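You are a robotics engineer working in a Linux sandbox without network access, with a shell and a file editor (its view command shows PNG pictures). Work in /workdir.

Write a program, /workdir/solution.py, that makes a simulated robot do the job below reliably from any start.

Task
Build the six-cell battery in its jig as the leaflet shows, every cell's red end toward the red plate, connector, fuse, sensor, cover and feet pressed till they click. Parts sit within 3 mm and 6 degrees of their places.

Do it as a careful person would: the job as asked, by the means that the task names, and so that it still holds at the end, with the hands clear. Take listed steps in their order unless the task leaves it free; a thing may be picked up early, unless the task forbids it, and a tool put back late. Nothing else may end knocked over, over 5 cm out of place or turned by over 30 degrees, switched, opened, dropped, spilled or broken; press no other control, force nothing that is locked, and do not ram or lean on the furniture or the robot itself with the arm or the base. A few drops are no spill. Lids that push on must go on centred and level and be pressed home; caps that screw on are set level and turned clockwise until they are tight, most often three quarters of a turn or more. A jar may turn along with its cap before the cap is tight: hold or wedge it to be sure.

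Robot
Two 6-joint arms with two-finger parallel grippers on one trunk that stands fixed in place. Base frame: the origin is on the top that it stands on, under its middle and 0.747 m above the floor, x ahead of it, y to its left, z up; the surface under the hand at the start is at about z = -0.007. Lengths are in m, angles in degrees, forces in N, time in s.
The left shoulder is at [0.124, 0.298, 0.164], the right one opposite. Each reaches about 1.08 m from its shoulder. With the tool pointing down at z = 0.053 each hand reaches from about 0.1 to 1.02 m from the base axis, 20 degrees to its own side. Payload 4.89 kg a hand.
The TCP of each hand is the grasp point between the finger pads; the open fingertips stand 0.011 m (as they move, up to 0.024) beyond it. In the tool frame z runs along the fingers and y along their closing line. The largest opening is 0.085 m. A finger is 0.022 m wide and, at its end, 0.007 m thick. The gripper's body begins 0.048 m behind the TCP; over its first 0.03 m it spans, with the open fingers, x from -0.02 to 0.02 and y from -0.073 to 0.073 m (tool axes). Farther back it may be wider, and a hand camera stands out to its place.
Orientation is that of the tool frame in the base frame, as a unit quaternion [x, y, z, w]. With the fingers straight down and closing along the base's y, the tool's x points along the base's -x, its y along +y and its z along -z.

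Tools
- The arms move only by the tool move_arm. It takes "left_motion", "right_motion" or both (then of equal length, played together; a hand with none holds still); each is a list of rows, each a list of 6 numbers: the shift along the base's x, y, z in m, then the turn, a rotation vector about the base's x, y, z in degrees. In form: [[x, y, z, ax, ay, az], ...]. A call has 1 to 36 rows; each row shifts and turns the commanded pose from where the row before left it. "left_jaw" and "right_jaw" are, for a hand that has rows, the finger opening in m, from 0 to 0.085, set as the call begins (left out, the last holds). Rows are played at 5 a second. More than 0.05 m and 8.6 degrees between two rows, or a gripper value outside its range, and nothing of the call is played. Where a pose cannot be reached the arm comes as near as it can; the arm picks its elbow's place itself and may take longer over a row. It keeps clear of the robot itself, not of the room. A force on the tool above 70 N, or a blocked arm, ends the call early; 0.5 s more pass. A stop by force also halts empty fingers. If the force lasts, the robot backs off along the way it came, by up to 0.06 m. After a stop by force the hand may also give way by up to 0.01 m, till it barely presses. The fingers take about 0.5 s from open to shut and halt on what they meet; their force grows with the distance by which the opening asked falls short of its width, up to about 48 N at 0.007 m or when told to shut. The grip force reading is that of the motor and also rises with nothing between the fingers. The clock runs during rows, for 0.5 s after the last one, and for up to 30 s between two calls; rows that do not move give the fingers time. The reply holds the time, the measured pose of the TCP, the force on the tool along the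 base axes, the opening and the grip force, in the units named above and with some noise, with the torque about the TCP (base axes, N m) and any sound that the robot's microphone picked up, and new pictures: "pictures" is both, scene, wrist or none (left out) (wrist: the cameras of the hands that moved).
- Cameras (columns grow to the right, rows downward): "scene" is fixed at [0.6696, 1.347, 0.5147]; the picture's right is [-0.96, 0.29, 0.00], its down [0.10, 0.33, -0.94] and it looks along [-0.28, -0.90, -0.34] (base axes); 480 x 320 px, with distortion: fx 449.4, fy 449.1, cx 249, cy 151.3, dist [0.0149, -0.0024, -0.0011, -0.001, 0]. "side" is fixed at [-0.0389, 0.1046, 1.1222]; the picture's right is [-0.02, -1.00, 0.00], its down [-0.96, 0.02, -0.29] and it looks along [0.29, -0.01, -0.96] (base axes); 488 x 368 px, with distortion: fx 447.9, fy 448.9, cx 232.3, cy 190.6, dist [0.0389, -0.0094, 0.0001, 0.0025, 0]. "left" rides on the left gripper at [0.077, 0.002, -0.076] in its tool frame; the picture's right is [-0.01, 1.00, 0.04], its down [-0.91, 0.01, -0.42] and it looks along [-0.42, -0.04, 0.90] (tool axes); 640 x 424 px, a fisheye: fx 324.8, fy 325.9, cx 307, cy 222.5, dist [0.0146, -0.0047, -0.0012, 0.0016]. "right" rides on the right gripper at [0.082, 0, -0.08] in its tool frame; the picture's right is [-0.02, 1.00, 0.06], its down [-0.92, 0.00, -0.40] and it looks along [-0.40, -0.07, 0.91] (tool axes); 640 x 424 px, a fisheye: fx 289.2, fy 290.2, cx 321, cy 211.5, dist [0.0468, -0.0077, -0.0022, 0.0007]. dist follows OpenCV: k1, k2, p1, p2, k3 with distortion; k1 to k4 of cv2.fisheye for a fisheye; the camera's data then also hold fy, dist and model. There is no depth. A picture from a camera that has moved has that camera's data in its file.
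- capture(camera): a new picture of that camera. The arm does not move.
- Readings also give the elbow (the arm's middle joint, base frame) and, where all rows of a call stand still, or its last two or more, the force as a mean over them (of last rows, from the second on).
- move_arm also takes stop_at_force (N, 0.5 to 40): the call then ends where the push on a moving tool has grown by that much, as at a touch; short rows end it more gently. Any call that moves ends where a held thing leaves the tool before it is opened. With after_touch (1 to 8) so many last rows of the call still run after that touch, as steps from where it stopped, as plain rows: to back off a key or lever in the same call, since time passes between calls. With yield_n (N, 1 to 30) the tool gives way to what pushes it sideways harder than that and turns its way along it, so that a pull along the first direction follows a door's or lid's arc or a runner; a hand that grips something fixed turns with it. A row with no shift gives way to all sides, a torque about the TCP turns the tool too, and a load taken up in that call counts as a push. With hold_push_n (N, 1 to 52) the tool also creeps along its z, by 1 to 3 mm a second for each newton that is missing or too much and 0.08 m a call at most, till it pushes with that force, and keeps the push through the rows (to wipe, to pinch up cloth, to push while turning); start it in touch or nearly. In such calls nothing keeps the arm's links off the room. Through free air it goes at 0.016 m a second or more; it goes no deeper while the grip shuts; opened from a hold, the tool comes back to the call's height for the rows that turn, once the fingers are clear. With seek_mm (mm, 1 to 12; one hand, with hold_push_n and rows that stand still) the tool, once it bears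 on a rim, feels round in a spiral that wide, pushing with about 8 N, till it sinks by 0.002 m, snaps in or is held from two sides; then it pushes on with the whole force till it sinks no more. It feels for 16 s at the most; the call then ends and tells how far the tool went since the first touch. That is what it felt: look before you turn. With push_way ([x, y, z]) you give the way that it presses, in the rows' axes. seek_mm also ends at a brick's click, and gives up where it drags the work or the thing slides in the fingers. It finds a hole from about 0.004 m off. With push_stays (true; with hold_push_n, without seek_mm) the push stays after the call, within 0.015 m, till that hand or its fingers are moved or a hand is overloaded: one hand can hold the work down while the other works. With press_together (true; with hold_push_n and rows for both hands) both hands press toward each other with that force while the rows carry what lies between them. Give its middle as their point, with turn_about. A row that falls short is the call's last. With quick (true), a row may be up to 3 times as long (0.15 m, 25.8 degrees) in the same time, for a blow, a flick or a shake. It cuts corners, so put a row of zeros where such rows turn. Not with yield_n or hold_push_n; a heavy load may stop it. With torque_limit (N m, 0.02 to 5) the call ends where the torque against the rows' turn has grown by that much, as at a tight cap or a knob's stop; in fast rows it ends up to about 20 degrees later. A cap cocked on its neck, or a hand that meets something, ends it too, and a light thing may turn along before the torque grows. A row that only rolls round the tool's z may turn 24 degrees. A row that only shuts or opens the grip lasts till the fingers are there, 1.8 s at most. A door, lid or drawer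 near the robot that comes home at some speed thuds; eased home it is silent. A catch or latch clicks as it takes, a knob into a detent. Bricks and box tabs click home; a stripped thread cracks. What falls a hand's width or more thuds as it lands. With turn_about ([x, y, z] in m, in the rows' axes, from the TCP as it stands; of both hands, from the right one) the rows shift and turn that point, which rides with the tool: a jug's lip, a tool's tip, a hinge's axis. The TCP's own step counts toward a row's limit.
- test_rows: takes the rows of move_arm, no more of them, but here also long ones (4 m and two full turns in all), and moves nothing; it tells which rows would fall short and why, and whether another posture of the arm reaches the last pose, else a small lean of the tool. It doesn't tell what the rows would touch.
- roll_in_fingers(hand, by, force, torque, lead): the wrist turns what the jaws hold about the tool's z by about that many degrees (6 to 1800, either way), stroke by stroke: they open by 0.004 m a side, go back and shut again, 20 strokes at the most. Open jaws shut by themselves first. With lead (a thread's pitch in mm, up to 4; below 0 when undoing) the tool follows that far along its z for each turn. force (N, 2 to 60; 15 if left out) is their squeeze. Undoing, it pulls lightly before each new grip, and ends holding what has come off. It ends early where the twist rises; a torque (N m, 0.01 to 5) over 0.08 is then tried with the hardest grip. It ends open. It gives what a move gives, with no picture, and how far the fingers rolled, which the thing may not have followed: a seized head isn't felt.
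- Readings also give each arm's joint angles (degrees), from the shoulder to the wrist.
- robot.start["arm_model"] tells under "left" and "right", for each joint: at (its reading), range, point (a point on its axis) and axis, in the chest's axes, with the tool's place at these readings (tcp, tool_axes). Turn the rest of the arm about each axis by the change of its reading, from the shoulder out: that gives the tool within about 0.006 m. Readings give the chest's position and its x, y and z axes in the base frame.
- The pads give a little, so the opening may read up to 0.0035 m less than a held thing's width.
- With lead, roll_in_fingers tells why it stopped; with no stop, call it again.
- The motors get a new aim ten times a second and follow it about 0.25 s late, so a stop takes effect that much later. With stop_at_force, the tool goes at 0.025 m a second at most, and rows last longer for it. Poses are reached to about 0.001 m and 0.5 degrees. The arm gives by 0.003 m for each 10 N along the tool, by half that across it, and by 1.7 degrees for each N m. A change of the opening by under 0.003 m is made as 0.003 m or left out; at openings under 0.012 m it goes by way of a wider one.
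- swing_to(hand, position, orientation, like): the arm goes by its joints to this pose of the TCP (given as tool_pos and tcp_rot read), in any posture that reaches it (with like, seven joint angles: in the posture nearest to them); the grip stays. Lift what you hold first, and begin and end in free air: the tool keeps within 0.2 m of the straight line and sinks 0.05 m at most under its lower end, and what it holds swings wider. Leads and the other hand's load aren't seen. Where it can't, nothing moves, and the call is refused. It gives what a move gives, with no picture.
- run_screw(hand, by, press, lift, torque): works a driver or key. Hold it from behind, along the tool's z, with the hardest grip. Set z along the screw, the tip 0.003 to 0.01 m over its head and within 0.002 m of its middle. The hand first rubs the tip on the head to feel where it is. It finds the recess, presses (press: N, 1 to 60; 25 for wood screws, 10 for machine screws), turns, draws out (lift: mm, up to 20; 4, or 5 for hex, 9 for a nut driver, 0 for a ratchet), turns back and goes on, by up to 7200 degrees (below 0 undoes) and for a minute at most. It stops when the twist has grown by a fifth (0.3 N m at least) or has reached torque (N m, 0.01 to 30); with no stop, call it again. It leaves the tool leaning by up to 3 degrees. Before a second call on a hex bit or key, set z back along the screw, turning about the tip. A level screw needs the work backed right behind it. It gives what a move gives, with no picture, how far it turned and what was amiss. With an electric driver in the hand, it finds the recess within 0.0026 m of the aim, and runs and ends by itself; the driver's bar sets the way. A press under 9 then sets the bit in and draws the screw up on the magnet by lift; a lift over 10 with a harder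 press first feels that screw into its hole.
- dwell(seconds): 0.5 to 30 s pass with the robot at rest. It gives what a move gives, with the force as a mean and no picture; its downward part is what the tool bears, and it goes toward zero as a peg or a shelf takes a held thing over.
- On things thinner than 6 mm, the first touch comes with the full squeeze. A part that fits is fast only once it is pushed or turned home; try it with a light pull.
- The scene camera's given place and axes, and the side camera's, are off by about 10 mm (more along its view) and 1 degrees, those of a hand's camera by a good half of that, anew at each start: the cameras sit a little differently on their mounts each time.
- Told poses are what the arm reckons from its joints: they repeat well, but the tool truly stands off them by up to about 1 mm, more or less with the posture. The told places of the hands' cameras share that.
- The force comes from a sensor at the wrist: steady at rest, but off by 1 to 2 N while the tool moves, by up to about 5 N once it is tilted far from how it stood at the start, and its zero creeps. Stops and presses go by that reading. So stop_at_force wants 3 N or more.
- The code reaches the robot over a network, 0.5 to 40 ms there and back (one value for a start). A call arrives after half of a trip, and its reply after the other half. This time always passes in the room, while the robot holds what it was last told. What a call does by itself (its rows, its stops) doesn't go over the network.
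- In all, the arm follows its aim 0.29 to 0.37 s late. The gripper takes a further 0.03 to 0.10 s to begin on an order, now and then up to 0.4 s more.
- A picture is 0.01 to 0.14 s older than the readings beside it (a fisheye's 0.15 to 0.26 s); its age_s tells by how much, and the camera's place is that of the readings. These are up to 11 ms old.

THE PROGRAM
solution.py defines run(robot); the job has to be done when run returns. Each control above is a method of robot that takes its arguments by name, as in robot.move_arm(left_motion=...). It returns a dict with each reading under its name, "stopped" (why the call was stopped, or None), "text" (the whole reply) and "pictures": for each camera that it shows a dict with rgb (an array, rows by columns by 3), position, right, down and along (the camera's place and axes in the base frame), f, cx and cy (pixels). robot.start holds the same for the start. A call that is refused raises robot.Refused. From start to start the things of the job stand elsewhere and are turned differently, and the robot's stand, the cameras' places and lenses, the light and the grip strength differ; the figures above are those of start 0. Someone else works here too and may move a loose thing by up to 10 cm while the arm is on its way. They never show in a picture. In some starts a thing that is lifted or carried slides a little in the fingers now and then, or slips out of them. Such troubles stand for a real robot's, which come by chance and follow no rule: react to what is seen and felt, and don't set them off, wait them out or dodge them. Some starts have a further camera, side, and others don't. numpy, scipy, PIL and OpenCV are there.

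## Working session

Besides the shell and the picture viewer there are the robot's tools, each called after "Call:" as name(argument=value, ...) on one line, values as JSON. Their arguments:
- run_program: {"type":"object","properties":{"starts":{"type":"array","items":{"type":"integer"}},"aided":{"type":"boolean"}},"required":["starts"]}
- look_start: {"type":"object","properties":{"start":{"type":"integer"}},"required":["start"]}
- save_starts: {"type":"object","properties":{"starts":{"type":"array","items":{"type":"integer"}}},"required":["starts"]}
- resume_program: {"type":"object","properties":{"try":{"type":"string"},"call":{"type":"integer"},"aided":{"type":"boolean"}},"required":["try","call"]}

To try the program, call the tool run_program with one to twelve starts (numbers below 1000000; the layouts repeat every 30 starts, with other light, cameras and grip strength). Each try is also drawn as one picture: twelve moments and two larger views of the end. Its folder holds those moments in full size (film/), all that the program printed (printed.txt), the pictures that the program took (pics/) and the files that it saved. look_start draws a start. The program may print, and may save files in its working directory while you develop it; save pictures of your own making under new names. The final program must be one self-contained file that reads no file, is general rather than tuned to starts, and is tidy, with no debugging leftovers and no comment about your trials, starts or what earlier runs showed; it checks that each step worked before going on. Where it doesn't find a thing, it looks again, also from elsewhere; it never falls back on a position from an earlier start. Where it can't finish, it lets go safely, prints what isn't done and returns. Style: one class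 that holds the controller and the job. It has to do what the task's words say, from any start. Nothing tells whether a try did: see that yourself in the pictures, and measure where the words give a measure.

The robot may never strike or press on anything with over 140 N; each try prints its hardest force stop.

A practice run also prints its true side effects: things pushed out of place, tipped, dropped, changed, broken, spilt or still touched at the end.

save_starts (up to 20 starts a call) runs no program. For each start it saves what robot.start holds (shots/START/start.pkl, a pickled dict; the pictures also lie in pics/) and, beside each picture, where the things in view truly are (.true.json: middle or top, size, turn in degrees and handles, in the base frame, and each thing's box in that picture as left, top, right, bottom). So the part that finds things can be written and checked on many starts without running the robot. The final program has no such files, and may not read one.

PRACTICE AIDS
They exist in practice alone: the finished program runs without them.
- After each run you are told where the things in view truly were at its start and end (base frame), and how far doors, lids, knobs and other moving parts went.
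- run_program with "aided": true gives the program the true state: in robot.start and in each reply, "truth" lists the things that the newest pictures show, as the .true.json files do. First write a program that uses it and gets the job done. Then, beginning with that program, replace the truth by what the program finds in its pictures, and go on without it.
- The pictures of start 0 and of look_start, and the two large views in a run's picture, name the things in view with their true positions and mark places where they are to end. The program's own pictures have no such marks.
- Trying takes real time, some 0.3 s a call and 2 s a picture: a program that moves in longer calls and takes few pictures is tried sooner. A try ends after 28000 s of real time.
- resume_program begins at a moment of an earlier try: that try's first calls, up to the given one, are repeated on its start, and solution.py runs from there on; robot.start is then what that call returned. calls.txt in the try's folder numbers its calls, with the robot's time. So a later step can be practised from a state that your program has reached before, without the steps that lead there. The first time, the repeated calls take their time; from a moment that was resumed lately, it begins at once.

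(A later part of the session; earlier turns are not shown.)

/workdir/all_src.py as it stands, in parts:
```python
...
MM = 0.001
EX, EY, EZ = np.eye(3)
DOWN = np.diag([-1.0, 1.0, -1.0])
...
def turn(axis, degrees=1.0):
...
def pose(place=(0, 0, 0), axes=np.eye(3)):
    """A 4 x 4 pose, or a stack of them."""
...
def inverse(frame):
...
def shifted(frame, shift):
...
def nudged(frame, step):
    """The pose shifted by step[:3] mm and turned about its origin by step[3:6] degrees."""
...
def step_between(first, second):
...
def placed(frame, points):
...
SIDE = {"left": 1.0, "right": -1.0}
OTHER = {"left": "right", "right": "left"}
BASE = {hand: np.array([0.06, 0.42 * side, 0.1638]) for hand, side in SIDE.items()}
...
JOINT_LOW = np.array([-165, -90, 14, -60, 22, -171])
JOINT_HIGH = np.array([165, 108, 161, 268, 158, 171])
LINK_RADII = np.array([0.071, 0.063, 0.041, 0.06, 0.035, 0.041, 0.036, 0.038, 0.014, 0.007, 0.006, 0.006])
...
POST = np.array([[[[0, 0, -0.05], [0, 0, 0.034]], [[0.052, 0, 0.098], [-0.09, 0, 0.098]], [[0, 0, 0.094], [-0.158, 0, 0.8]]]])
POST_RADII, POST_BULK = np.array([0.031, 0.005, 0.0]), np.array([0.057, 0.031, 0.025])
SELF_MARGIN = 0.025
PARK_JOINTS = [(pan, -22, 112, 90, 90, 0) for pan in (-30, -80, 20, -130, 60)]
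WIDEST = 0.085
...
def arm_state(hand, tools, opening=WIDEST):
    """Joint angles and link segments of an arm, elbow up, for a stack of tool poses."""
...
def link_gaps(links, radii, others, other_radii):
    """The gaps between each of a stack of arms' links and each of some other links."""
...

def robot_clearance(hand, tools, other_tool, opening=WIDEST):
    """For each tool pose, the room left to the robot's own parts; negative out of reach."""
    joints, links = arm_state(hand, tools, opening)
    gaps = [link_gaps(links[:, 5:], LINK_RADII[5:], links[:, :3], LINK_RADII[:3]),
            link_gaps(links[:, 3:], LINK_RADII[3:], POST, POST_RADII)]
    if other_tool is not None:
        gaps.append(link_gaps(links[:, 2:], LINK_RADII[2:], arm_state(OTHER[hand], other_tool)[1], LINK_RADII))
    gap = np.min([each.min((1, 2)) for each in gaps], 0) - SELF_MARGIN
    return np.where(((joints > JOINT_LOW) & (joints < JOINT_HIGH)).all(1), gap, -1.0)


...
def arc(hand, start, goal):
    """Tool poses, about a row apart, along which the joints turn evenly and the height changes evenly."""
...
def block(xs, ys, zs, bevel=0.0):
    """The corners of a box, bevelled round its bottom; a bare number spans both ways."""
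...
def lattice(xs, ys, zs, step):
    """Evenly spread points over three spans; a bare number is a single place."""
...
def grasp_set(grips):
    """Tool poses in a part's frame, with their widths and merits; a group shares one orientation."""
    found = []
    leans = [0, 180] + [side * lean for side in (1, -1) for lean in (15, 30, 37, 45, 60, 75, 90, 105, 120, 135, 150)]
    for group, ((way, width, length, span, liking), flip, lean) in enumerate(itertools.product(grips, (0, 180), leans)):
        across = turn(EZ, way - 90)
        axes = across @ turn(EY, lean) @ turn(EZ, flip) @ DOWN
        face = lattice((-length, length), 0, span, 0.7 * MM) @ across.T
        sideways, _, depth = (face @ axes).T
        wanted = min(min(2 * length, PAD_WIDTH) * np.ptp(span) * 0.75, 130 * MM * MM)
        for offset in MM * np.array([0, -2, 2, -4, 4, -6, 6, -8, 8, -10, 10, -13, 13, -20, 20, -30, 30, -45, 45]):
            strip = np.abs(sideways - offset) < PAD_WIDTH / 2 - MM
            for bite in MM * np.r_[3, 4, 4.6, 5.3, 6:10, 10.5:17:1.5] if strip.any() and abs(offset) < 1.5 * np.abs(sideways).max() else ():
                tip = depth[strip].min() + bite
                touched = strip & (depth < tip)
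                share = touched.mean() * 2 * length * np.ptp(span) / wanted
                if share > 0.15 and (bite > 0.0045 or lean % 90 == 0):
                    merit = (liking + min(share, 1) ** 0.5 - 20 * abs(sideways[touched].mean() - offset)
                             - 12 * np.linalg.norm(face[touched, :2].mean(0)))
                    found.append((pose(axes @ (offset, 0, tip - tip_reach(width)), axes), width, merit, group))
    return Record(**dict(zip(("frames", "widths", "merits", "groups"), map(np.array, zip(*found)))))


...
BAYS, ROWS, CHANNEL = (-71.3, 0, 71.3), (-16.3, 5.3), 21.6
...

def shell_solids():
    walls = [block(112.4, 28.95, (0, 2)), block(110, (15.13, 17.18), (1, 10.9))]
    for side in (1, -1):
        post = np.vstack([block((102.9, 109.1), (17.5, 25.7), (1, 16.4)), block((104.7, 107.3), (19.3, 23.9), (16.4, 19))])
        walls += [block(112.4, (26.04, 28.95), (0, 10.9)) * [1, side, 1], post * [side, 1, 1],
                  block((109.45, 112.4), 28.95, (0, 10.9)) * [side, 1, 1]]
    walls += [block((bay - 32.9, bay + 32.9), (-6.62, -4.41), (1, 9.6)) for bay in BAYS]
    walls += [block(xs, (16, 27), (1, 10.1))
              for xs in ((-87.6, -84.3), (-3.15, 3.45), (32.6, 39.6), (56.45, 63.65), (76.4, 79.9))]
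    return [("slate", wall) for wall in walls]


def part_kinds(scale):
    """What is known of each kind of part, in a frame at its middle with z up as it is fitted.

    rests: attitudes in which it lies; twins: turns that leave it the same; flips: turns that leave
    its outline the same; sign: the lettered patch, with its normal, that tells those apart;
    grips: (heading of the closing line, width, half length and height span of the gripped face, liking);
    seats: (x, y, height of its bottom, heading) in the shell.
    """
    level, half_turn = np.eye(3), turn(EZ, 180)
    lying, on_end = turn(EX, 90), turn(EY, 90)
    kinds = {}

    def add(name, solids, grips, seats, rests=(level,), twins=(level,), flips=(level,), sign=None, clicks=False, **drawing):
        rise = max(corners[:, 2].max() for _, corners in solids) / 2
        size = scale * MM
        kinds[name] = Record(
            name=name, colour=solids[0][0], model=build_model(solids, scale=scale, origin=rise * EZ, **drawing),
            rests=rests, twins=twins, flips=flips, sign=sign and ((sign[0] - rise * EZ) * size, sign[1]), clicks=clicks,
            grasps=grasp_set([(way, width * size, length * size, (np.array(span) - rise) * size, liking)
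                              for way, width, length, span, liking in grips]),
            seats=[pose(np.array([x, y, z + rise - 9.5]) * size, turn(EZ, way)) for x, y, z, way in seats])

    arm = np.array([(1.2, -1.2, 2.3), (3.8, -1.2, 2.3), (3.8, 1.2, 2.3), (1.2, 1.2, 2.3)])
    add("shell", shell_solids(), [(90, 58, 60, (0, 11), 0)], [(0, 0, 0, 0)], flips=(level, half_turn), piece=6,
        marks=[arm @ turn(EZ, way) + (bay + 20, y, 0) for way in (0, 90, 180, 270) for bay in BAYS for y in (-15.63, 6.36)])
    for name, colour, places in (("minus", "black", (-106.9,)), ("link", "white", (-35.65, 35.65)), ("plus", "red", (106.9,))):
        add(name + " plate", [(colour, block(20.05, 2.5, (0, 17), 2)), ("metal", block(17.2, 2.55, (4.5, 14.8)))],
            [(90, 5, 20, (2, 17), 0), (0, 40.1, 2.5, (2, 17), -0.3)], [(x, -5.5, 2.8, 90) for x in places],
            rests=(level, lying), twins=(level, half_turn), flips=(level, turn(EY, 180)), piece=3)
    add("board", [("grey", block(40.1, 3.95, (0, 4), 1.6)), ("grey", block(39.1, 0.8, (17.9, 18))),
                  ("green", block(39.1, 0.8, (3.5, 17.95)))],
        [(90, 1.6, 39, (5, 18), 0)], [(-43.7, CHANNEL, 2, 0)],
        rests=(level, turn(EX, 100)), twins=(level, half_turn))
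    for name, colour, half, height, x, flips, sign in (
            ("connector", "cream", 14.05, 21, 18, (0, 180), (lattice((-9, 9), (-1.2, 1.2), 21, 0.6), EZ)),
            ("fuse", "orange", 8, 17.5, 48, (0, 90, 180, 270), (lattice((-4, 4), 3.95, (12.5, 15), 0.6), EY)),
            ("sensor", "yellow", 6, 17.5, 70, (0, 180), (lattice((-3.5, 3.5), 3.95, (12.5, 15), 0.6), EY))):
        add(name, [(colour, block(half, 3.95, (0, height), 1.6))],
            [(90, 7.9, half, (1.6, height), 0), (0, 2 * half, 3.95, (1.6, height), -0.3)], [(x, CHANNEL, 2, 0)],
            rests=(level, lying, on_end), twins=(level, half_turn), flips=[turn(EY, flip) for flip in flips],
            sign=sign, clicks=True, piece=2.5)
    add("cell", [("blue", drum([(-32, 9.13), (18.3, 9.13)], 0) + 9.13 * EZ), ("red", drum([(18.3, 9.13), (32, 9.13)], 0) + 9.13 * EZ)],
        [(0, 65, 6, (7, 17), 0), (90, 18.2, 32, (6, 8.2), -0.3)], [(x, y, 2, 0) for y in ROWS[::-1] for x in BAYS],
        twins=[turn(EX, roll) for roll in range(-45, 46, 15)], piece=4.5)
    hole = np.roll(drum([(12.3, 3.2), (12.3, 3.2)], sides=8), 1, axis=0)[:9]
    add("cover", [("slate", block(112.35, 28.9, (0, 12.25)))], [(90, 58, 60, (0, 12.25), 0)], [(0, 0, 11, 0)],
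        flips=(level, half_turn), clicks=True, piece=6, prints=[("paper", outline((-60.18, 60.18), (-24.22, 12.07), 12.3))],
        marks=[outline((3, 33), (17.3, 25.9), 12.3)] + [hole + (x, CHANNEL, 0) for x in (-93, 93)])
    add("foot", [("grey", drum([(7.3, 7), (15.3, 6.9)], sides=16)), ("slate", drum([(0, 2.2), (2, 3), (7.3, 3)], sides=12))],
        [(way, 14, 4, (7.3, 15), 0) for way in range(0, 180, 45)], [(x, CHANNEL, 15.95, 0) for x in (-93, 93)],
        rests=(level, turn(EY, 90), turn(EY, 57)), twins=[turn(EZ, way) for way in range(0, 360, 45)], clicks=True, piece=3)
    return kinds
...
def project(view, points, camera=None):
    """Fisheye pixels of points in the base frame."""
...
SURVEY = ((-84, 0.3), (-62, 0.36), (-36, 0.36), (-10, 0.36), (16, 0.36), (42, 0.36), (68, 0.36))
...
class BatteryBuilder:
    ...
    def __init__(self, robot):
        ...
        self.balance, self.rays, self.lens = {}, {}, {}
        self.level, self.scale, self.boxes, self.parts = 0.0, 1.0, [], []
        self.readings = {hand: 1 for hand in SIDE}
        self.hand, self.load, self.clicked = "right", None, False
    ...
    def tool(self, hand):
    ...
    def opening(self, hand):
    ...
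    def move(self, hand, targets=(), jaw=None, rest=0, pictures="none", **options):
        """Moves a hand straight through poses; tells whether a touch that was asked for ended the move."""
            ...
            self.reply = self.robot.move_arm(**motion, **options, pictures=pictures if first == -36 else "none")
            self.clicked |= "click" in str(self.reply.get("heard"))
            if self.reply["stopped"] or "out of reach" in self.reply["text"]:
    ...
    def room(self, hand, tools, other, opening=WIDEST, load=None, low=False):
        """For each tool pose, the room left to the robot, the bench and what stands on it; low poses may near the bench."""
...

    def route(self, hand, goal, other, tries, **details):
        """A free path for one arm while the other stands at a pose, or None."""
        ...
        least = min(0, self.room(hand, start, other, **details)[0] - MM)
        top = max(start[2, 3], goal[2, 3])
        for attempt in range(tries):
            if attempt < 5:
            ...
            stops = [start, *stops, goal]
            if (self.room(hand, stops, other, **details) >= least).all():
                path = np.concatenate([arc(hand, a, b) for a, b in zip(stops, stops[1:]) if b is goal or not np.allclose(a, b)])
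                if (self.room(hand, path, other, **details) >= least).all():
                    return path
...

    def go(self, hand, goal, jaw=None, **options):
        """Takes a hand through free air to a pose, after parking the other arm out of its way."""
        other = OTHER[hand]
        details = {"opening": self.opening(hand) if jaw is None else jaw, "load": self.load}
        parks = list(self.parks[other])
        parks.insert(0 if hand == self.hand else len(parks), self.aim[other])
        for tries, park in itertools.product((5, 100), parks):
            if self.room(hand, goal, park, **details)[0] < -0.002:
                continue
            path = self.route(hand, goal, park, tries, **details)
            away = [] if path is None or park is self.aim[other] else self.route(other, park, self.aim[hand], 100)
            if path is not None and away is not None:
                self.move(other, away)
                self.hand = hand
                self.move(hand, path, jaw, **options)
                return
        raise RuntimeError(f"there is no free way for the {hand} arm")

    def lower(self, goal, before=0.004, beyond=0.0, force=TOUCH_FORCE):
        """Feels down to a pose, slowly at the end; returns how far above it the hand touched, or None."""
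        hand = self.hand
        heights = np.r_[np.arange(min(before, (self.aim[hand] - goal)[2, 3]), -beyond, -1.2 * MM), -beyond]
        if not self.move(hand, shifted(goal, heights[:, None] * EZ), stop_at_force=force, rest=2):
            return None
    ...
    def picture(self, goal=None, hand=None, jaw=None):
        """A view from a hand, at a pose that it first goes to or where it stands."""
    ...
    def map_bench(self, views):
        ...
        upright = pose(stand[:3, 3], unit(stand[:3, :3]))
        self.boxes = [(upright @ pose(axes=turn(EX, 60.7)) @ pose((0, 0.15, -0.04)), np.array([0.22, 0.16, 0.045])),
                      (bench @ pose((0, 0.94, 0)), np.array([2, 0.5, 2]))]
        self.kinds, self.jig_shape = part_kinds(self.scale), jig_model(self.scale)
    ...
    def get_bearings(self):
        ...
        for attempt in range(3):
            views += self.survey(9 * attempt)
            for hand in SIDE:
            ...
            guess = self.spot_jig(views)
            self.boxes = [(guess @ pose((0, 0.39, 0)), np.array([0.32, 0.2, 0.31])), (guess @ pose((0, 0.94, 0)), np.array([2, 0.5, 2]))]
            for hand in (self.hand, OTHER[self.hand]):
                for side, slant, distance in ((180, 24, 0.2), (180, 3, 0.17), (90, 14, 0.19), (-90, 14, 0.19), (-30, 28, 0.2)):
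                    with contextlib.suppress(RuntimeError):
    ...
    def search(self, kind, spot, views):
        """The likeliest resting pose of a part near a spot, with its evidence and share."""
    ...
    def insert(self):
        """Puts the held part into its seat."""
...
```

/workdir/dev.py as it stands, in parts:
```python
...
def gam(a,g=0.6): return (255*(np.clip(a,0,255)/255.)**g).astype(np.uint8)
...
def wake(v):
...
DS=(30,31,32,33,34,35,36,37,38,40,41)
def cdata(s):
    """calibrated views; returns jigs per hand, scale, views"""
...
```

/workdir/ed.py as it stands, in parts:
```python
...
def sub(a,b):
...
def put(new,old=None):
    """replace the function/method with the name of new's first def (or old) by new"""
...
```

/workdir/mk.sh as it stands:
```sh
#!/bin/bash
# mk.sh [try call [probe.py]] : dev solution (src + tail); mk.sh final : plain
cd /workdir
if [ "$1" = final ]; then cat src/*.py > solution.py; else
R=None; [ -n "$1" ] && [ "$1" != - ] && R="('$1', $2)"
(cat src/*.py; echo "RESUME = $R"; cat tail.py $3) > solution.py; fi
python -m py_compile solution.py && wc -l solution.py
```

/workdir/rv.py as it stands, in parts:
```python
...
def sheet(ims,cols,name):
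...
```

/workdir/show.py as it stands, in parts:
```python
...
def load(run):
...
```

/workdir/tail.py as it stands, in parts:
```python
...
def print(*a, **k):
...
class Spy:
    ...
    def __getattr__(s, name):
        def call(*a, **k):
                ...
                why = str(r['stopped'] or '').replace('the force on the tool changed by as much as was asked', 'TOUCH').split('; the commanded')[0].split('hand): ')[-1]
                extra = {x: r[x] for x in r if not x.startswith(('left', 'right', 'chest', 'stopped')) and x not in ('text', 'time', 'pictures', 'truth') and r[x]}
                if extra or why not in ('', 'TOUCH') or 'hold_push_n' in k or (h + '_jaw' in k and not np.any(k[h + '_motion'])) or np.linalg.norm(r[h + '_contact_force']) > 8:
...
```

View /workdir/v/a.png

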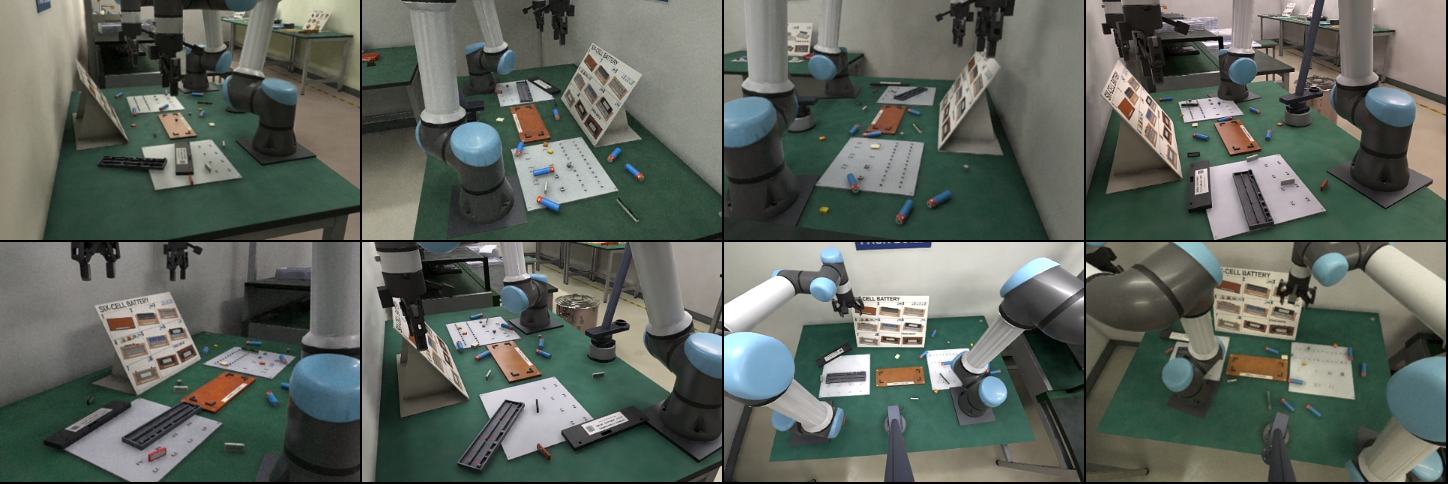

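```bash
cd /workdir && python - <<'E'
from rv import *
ims=[]
for s in (30,31,35,36,37,40):
    j,k,vs=cdata(s); J=j['right']
    w=sorted([v for v in vs if v.tag=='survey' and v.hand=='right'],key=lambda v:abs(placed(inverse(J),v.camera[:3,3])[0]-.72))[0]; wake(w)
    a=gam(w.image[:,:,::-1],.55).copy()
    for x,c in ((.65,(0,255,255)),(.75,(255,0,255)),(.8,(0,0,255))):
        for z in (-.01,-.75):
            P=project(w,placed(J,lattice(x,(-.4,.4),z,.1001)))
            for p in P: cv2.circle(a,tuple(map(int,p)),3 if z>-.1 else 1,c,-1)
    ims.append(cv2.resize(a,None,fx=.75,fy=.75,interpolation=cv2.INTER_AREA))
for s in DS:
    j,k,vs=cdata(s); J=j['right']; print(s,placed(inverse(J),BASE['right'])[:2]*1000,max(placed(inverse(J),v.tool[:3,3])[0] for v in vs).round(3),end='; ')
sheet(ims,3,'a')
E
cat > probes/armarm.py <<'E'
def probe(B):
    rng = np.random.default_rng(1); out = []; R = B.robot
    gap = lambda T: link_gaps(arm_state('right', T)[1], LINK_RADII, arm_state('left', B.aim['left'], B.opening('left'))[1], LINK_RADII).min((1, 2))
    B.go('right', B.parks['right'][0], 0.02)
    for lp in (B.parks['left'][0], B.parks['left'][1], pose((.3, .05, .2), turn(EX, -45) @ DOWN), pose((.3, .05, .2), turn(EX, -60) @ turn(EZ, 90) @ DOWN)):
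        B.go('left', lp, 0.02); n = 0
        while n < 35:
            links = arm_state('left', lp)[1][0]; k = rng.integers(12) if lp[1, 3] > .1 else rng.integers(7, 12)
            T = pose(links[k].mean(0) + rng.normal(0, .03, 3) - (rng.random() * .25 * EZ if lp[1, 3] > .1 else 0), turn(EX, rng.uniform(-20, 70)) @ turn(EY, rng.normal(0, 15)) @ turn(EZ, rng.uniform(-180, 180)) @ DOWN)
            if robot_clearance('right', T, None)[0] < .01 or gap(T)[0] > 0.0: continue
            P = arc('right', B.aim['right'], T)
            if robot_clearance('right', P, None).min() < .01: continue
            i = np.argmax(gap(P) < .085) - 1
            if i < 3: continue
            fine = np.array([nudged(a, step_between(a, b) * t) for a, b in zip(P[i:], P[i + 1:]) for t in np.arange(8) / 8])[:31]
            path = [B.aim['right']] + list(P[np.linspace(0, i - 1, 5).astype(int)]) + list(fine); n += 1
            r = R.r.test_rows(right_motion=[(step_between(a, b) * [MM, MM, MM, 1, 1, 1]).tolist() for a, b in zip(path, path[1:])])
            out.append((lp, np.array(path), r['text']))
    pickle.dump(out, open('aa.pkl', 'wb'))
E
./mk.sh - 0 probes/armarm.py
```

```text
30 [ 540.57 -246.39] 0.868; 31 [ 393.52 -201.69] 0.733; 32 [ 520.7  -179.66] 0.825; 33 [ 438.76 -105.29] 0.731; 34 [ 257.91 -289.24] 0.595; 35 [ 516.86 -202.66] 0.826; 36 [ 530.53 -166.77] 0.831; 37 [ 305.87 -228.87] 0.623; 38 [ 515.95 -192.32] 0.822; 40 [ 372.12 -182.94] 0.7; 41 [ 370.99 -301.34] 0.724; 1707 solution.py
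```

View /workdir/v/a.png

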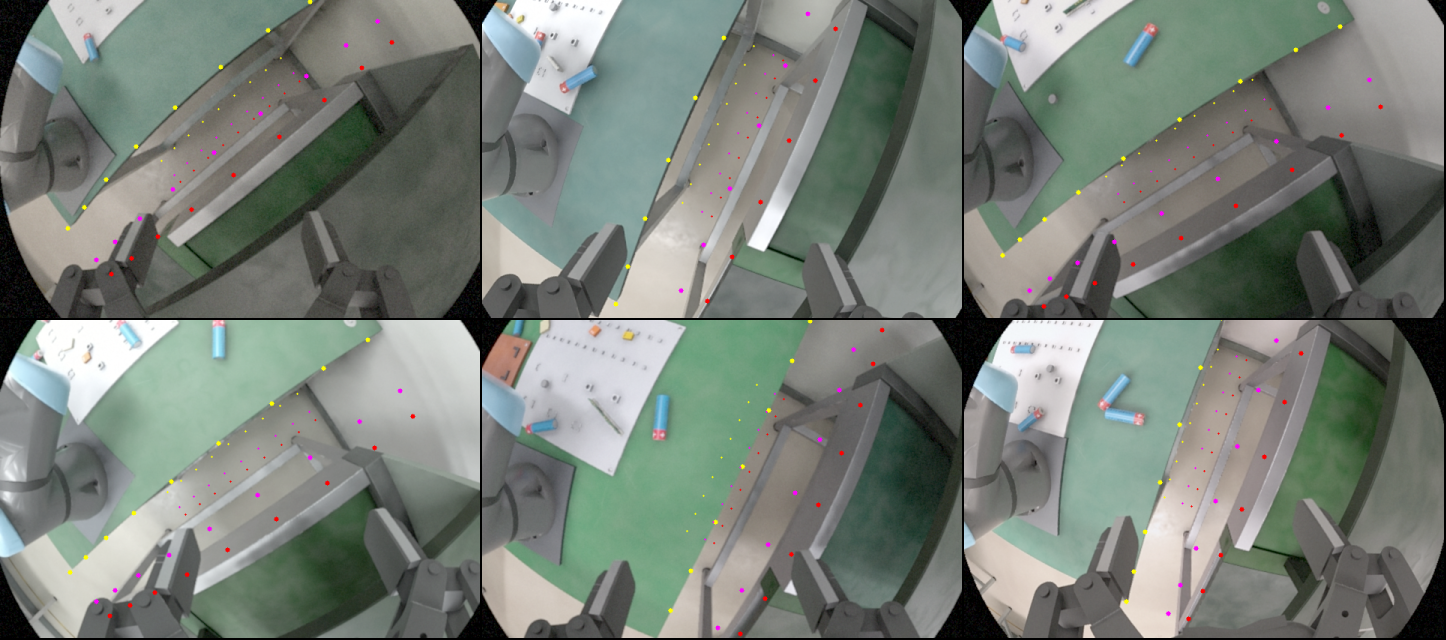

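Call:
resume_program(try="013_start32", call=2, aided=true)

```text
start 32: the program ran to its end; ended at 23 s after 153 calls; force stops 0; side effects: none; picture: runs/014_start32/film.png
truly, at the start (base frame, m): battery shell middle [0.432, 0.364, 0.009], turned 52.0 degrees; minus plate middle [0.184, 0.235, 0.002], turned 50.0 degrees; link plate middle [0.34, 0.394, 0.008], turned -145.0 degrees; link plate middle [0.222, 0.158, 0.002], turned 167.0 degrees; plus plate middle [0.249, 0.42, 0.002], turned -36.0 degrees; battery cell middle [0.21, -0.053, 0.002], turned 78.0 degrees; battery cell middle [0.278, -0.09, 0.002], turned -162.0 degrees; battery cell middle [0.435, 0.112, 0.002], turned 135.0 degrees; battery cell middle [0.469, -0.43, 0.002], turned -144.0 degrees; battery cell middle [0.257, -0.369, 0.008], turned -68.0 degrees; battery cell middle [0.385, -0.467, 0.002], turned -115.0 degrees; protection board middle [0.438, -0.028, 0.002], turned 106.0 degrees; battery connector middle [0.297, -0.178, 0.003], turned -2.0 degrees; thermal fuse middle [0.11, -0.108, -0.003], turned -49.0 degrees; battery cover middle [0.318, 0.543, 0.003], turned 170.0 degrees; rubber foot middle [0.556, -0.3, 0.001], turned 104.0 degrees
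truly, at the end (base frame, m): battery shell middle [0.432, 0.364, 0.009], turned 52.0 degrees; minus plate middle [0.184, 0.235, 0.002], turned 50.0 degrees; link plate middle [0.34, 0.394, 0.008], turned -145.0 degrees; link plate middle [0.222, 0.158, 0.002], turned 167.0 degrees; plus plate middle [0.249, 0.42, 0.002], turned -36.0 degrees; battery cell middle [0.21, -0.053, 0.002], turned 78.0 degrees; battery cell middle [0.278, -0.09, 0.002], turned -162.0 degrees; battery cell middle [0.435, 0.112, 0.002], turned 135.0 degrees; battery cell middle [0.469, -0.43, 0.002], turned -144.0 degrees; battery cell middle [0.257, -0.369, 0.008], turned -68.0 degrees; battery cell middle [0.385, -0.467, 0.002], turned -115.0 degrees; protection board middle [0.438, -0.028, 0.002], turned 106.0 degrees; battery connector middle [0.297, -0.178, 0.003], turned -2.0 degrees; thermal fuse middle [0.11, -0.108, -0.003], turned -49.0 degrees; heat sensor middle [0.207, -0.456, -0.003], turned -102.0 degrees; battery cover middle [0.318, 0.543, 0.003], turned 170.0 degrees
```

```bash
cd /workdir && cat > t1.py <<'E'
from rv import *
import re
D=pickle.load(open('runs/014_start32/aa.pkl','rb')); rows={}
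for lp,path,text in D:
    m=re.search(r'fall short: row (\d+).*?\(row \d+: (.*?);',text)
    G=link_gaps(arm_state('right',path,.02)[1],LINK_RADII,arm_state('left',lp,.02)[1],LINK_RADII)
    if not m: rows.setdefault('none',[]).append(int(G.min()*1000)); continue
    k=int(m.group(1))
    if 'other' not in m.group(2) or k<7: rows.setdefault('early '+m.group(2)[-12:],[]).append((k,int(G[k].min()*1000))); continue
    rows.setdefault(str(tuple(map(int,np.unravel_index(G[k].argmin(),G[k].shape)))),[]).append(int(G[k].min()*1000))
print('; '.join('%s %s'%(k,sorted(v)) for k,v in sorted(rows.items())))
E
python t1.py
```

```text
(10, 1) [4, 16]; (10, 3) [44]; (11, 1) [7, 23, 30]; (11, 2) [8]; (11, 7) [1]; (11, 8) [-14]; (6, 3) [26, 30]; (7, 1) [11, 13, 21]; (7, 2) [21, 24]; (7, 3) [23, 33, 34, 36, 38, 38]; (7, 7) [10]; (8, 1) [-8, -2, 7, 11, 13, 15, 19, 24]; (8, 2) [0, 0, 0, 1, 5, 11, 14, 18, 31, 32, 33, 37, 39]; (8, 3) [20, 23, 45]; (8, 5) [0]; (9, 1) [3, 4, 16, 19, 33]; (9, 2) [9, 9, 18, 59]; (9, 3) [33, 36, 55]; none [-33, -25, -22, -20, -19, -17, -17, -15, -15, -14, -12, -12, -11, -11, -10, -10, -10, -10, -9, -9, -9, -8, -8, -8, -7, -6, -5, -4, -4, -3, -3, -2, -2, -2, -1, 0, 0, 0, 0, 0, 1, 1, 2, 2, 2, 3, 6, 6, 6, 7, 7, 7, 7, 8, 9, 10, 11, 11, 12, 13, 13, 14, 15, 15, 16, 17, 17, 20, 20, 21, 21, 21, 22, 26, 26, 35, 38, 50, 57, 59]
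```

```bash
cd /workdir && cp -r src old/src_013 && python - <<'E'
from ed import *
# ---- arm to arm
sub('''def robot_clearance(hand''','''def arm_gap(hand, tools, other_tools, opening=WIDEST):
    return link_gaps(arm_state(hand, tools, opening)[1][:, 2:], LINK_RADII[2:], arm_state(OTHER[hand], other_tools)[1], LINK_RADII).min((1, 2))


def robot_clearance(hand''')
put('''
def robot_clearance(hand, tools, other_tools, opening=WIDEST):
    """For each tool pose, the room left to the robot's own parts; negative out of reach."""
    joints, links = arm_state(hand, tools, opening)
    gap = np.min([link_gaps(links[:, 5:], LINK_RADII[5:], links[:, :3], LINK_RADII[:3]).min((1, 2)),
                  link_gaps(links[:, 3:], LINK_RADII[3:], POST, POST_RADII).min((1, 2)), arm_gap(hand, tools, other_tools, opening)], 0)
    return np.where(((joints > JOINT_LOW) & (joints < JOINT_HIGH)).all(1), gap - SELF_MARGIN, -1.0)
''')
sub("SELF_MARGIN = 0.025\n","SELF_MARGIN, ARMS_APART = 0.025, 0.075\n")
sub("for pan in (-30, -80, 20, -130, 60)]","for pan in (0, -30, -70, 35, -120, 70)]")
sub('''        top = max(start[2, 3], goal[2, 3])
        for attempt''','''        apart = min(ARMS_APART, *arm_gap(hand, [start, goal], other)) - 0.004
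        top = max(start[2, 3], goal[2, 3])

        def free(tools):
            return self.room(hand, tools, other, **details).min() >= least and arm_gap(hand, tools, other).min() > apart

        for attempt''')
sub("if (self.room(hand, stops, other, **details) >= least).all():","if free(stops):")
sub("if (self.room(hand, path, other, **details) >= least).all():","if free(path):")
put('''
    def go(self, hand, goal, jaw=None, **options):
        """Takes a hand through free air to a pose, after parking the other arm out of its way."""
        other = OTHER[hand]
        details = {"opening": self.opening(hand) if jaw is None else jaw, "load": self.load}
        parks = list(self.parks[other])
        parks.insert(0 if hand == self.hand else len(parks), self.aim[other])
        parks.sort(key=lambda park: -min(ARMS_APART, *arm_gap(hand, [goal, shifted(goal, -0.05 * EZ)], park)))
        if self.load and self.load.hand == other:
            parks, details["load"] = [self.aim[other]], None
        for park in parks:
            stays = park is self.aim[other]
            if self.room(hand, goal, park, **details)[0] < 0 or not stays and self.room(other, park, goal)[0] < 0:
                continue
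            path = self.route(hand, goal, park, **details)
            away = [] if path is None or stays else self.route(other, park, self.aim[hand])
            if path is not None and away is not None:
                self.move(other, away)
                self.hand = hand
                self.move(hand, path, jaw, **options)
                return
        raise RuntimeError(f"there is no free way for the {hand} arm")
''')
sub("def route(self, hand, goal, other, tries, **details):","def route(self, hand, goal, other, **details):")
sub("for attempt in range(tries):","for attempt in range(80):")
# ---- room limits
sub('''        self.level, self.scale, self.boxes, self.parts = 0.0, 1.0, [], []
''','''        self.level, self.scale, self.parts, self.failed = 0.0, 1.0, [], []
        self.boxes = [(pose((0.5, -1.12, 0)), np.array([2, 0.5, 2]))]
''')
sub('''def shell_solids():''','''def surroundings(jig):
    """Boxes, as (pose, half sizes), that hold the wall behind the bench and the conveyor on its right."""
    return [(jig @ pose((0, 0.94, 0)), np.array([2, 0.5, 2])), (jig @ pose((1.29, 0.2, 0)), np.array([0.5, 0.55, 2]))]


def shell_solids():''')
sub('''np.array([0.22, 0.16, 0.045])),
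                      (bench @ pose((0, 0.94, 0)), np.array([2, 0.5, 2]))]''','''np.array([0.22, 0.16, 0.045]))] + surroundings(bench)''')
sub('''np.array([0.32, 0.2, 0.31])), (guess @ pose((0, 0.94, 0)), np.array([2, 0.5, 2]))]
            for hand in (self.hand, OTHER[self.hand]):
''','''np.array([0.32, 0.2, 0.31]))] + surroundings(guess)
            for hand in (self.hand, OTHER[self.hand]):
                views += self.sweep(hand, SURVEY[5:], 9 * attempt)
''')
sub("views += self.survey(9 * attempt)","views += self.survey(9 * attempt, SURVEY[:5])")
put('''
    def sweep(self, hand, stops, shift):
        """Views from an arm that swings round its base."""
        views = []
        for pan, reach in stops:
            way = SIDE[hand] * (pan + shift)
            for nearer in (0, 0.04, 0.08):
                place = BASE[hand] * [1, 1, 0] + turn(EZ, way) @ EX * (reach - nearer) + 0.26 * EZ
                with contextlib.suppress(RuntimeError):
                    views.append(self.picture(pose(place, turn(EZ, way + SIDE[hand] * 90) @ turn(EY, 15) @ DOWN), hand, WIDEST))
                    break
        return views

    def survey(self, shift, stops=SURVEY):
        """Views of the whole bench, from a sweep of each arm."""
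        first = min(SIDE, key=lambda hand: SIDE[hand] * self.aim[hand][1, 3])
        return self.sweep(first, stops, shift) + self.sweep(OTHER[first], stops, shift)
''','survey')
# ---- grips with any closing line
sub('''    for group, ((way, width, length, span, liking), flip, lean) in enumerate(itertools.product(grips, (0, 180), leans)):
        across = turn(EZ, way - 90)
''','''    for group, ((across, width, length, span, liking), flip, lean) in enumerate(itertools.product(grips, (0, 180), leans)):
''')
sub("grips: (heading of the closing line, width, half length and height span of the gripped face, liking);","grips: (axes with y as the closing line, width, half length and span in z of the gripped face, liking);")
sub("    lying, on_end = turn(EX, 90), turn(EY, 90)\n","    lying, on_end, lengthwise = turn(EX, 90), turn(EY, 90), turn(EZ, -90)\n")
sub('''[(way, width * size, length * size, (np.array(span) - rise) * size, liking)
                              for way, width, length, span, liking in grips]''','''[(axes, width * size, length * size, np.array(span) * size, liking)
                              for axes, width, length, span, liking in grips]''')
sub("[(90, 58, 60, (0, 11), 0)]","[(level, 58, 60, (-9.5, 1.5), 0)]")
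sub("[(90, 5, 20, (2, 17), 0), (0, 40.1, 2.5, (2, 17), -0.3)], [(x, -5.5, 2.8, 90)","[(level, 5, 20, (-6.5, 8.5), 0), (lengthwise, 40.1, 2.5, (-6.5, 8.5), -0.3), (lying, 17, 19, (-1.9, 1.9), -0.5)],\n            [(x, -5.5, 2.5, 90)")
sub("[(90, 1.6, 39, (5, 18), 0)], [(-43.7, CHANNEL, 2, 0)]","[(level, 1.6, 39, (-4, 9), 0)], [(-43.7, CHANNEL, 2.5, 0)]")
sub("[(90, 7.9, half, (1.6, height), 0), (0, 2 * half, 3.95, (1.6, height), -0.3)], [(x, CHANNEL, 2, 0)],","[(level, 7.9, half, span, 0), (lengthwise, 2 * half, 3.95, span, -0.3), (lying, height, half - 1, (-3.1, 3.1), -0.4)],\n            [(x, CHANNEL, 2.5, 0)],")
sub("        add(name, [(colour, block(half, 3.95","        span = 1.6 - height / 2, height / 2\n        add(name, [(colour, block(half, 3.95")
sub("[(0, 65, 6, (7, 17), 0), (90, 18.2, 32, (6, 8.2), -0.3)], [(x, y, 2, 0)","[(lengthwise, 65, 6, (-2.1, 7.9), 0), (level, 18.2, 32, (-3.1, -0.9), -0.3)], [(x, y, 2.7, 0)")
sub("[(90, 58, 60, (0, 12.25), 0)], [(0, 0, 11, 0)]","[(level, 58, 60, (-6.1, 6.1), 0)], [(0, 0, 11.2, 0)]")
sub("[(way, 14, 4, (7.3, 15), 0) for way in range(0, 180, 45)], [(x, CHANNEL, 15.95, 0)","[(turn(EZ, way), 14, 4, (-0.35, 7.35), 0) for way in range(0, 180, 45)], [(x, CHANNEL, 16.4, 0)")
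sub('''self.clicked |= "click" in str(self.reply.get("heard"))''','''self.clicked |= any(sound in str(self.reply.get("heard")) for sound in ("click", "snap"))''')
sub("('left', 'right', 'chest', 'stopped'))","('left', 'right', 'chest', 'stop'))")
E
for s in 30 35; do awk '/ == /{n=$4} /seat [0-9]/{printf "\n%s:",n; on=1} /seat None/{on=0} on&&/ lower /{printf " L%s",$4} on&&/seek/{printf " SEEK"} on&&/ load /{printf " (%s %s %s sup %s)",$4,$6,$8,$11} on&&/jaw/&&!/open [0-9.]*\/0/{printf " o%s",$(NF)}' <(sed 's/{.*//' runs/013_start$s/log.txt) | tr '\n' ';' | cut -c1-1500; echo; done
```

```text
;shell: LNone o54.7/36 ([6.5 -0.5 -0.4 sup 0.69) LNone;minus: LNone o4.9/49;minus: LNone o4.9/49;minus: LNone o4.9/50 ([0 0 -0.4 sup 0.81) LNone L-1.7;link: LNone o38.0/36 ([-2 -0.2 -3 sup 0.61) LNone L-0.4;link: LNone o4.9/50 ([0.6 0 -0.6 sup 0.88) LNone L-0.8;plus: LNone o4.9/50 ([-0.5 0 -0.4 sup 0.89) LNone L-1.5;board: LNone o2.7/47 ([-0.1 0.2 4.9 sup 0.53) L2.8 L-0.2;connector: LNone o7.6/52 ([0.4 -0 -0.1 sup 0.74) L3.7 L2.8;fuse: LNone o7.6/53 ([-0.3 0 2.5 sup 0.79) L6.6 L7.1;sensor: LNone o7.6/53 ([-0.6 -0 -0.2 sup 0.83) LNone L0.8;cell: LNone o61.2/36 ([1.1 0.8 0.6 sup 0.79) LNone L-0.6;cell: LNone o61.2/36 ([0.4 0.1 1.4 sup 0.79) LNone L-0.1;cell: LNone o61.2/36 ([-0.2 0.3 0.9 sup 0.81) LNone L-0.2;cell: LNone o61.2/36 ([0.4 0.2 -0.1 sup 0.87) LNone L-0.6;cell:;cell: LNone o61.2/36 ([0.8 0.1 -0.2 sup 0.81) LNone o0.0/43 L0.2;cell: LNone o61.2/36 ([0.4 0.3 -0.2 sup 0.88) LNone o0.0/42 L0.2;cover: LNone o54.7/42;cover: LNone o54.7/41 ([-0.2 -0.7 -0.1 sup 0.88) L3.3 o0.0/42 L1.8;foot: LNone o12.2/34 ([0.4 0 -0.5 sup 0.81) L6.2 o0.0/42 L1.4;foot: LNone o12.2/30 ([-0.5 -0 -1 sup 0.59) LNone o0.0/42 L2.3

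;shell: LNone o58.0/22 ([0.3 1.7 -0.1 sup 0.63) L1.6;minus: LNone o5.3/21 ([1.2 0.1 -1.5 sup 0.63) L2.0 L-1.3;link: LNone o5.3/21 ([-0.2 0.1 -0.8 sup 0.52) LNone L-1.1;link: LNone o4.8/20 ([-0 0.1 -0.9 sup 0.81) LNone L-1.1;plus: LNone o5.3/20 ([0.2 0.1 -0.9 sup 0.68) LNone L-1.2;board: LNone o3.2/19 ([-0.2 0.2 -4 sup 0.53) L5.2 L-0.2;connector: LNone o7.9/23 ([0 0 0.1 sup 0.64) L7.1 L5.7;fuse: LNone o7.9/23 ([0.3 0.1 -0.7 sup 0.58) L7.5 L8.3 ostop) ostop);sensor: LNone o7.9/23;sensor: L-1.8 o7.9/22 ([-0.8 0 1.7 sup 0.87) LNone o0.0/18 L1.5;cell: LNone o64.8/23 ([-0.9 0.5 0.5 sup 0.8) LNone o0.0/19 L-0.6;cell: LNone o64.8/23;cell: LNone o64.8/23 ([-0.4 0.7 1 sup 0.79) LNone o0.0/17 L-0.2;cell: LNone o65.3/22 ([-0.9 0.7 0.6 sup 0.85) LNone o0.0/18 L0.2;cell:;cell: LNone o64.8/23 ([-0.1 0.6 0.6 sup 0.82) LNone o0.0/19 L-0.1;cell: LNone o64.8/22 ([-0.6 0.6 0.7 sup 0.85) LNone o0.0/18 L0.3;cell: LNone o64.8/22 ([-0.1 0.4 0.6 sup 0.81) LNone o0.0/19 L0.9;cover: LNone o58.0/22 ([-0.3 0.2 -0.2 sup 0.84) L3.0 o0.0/16 L2.0;foot: LNone o13.2/17 ([0.6 -0 2 sup 0.61) LNone o0.0/19 L2.1;foot: LNone o13.2/17 ([0.9 -0 -1.1 sup 0.6) LNone o0.0/19 L1.7
```

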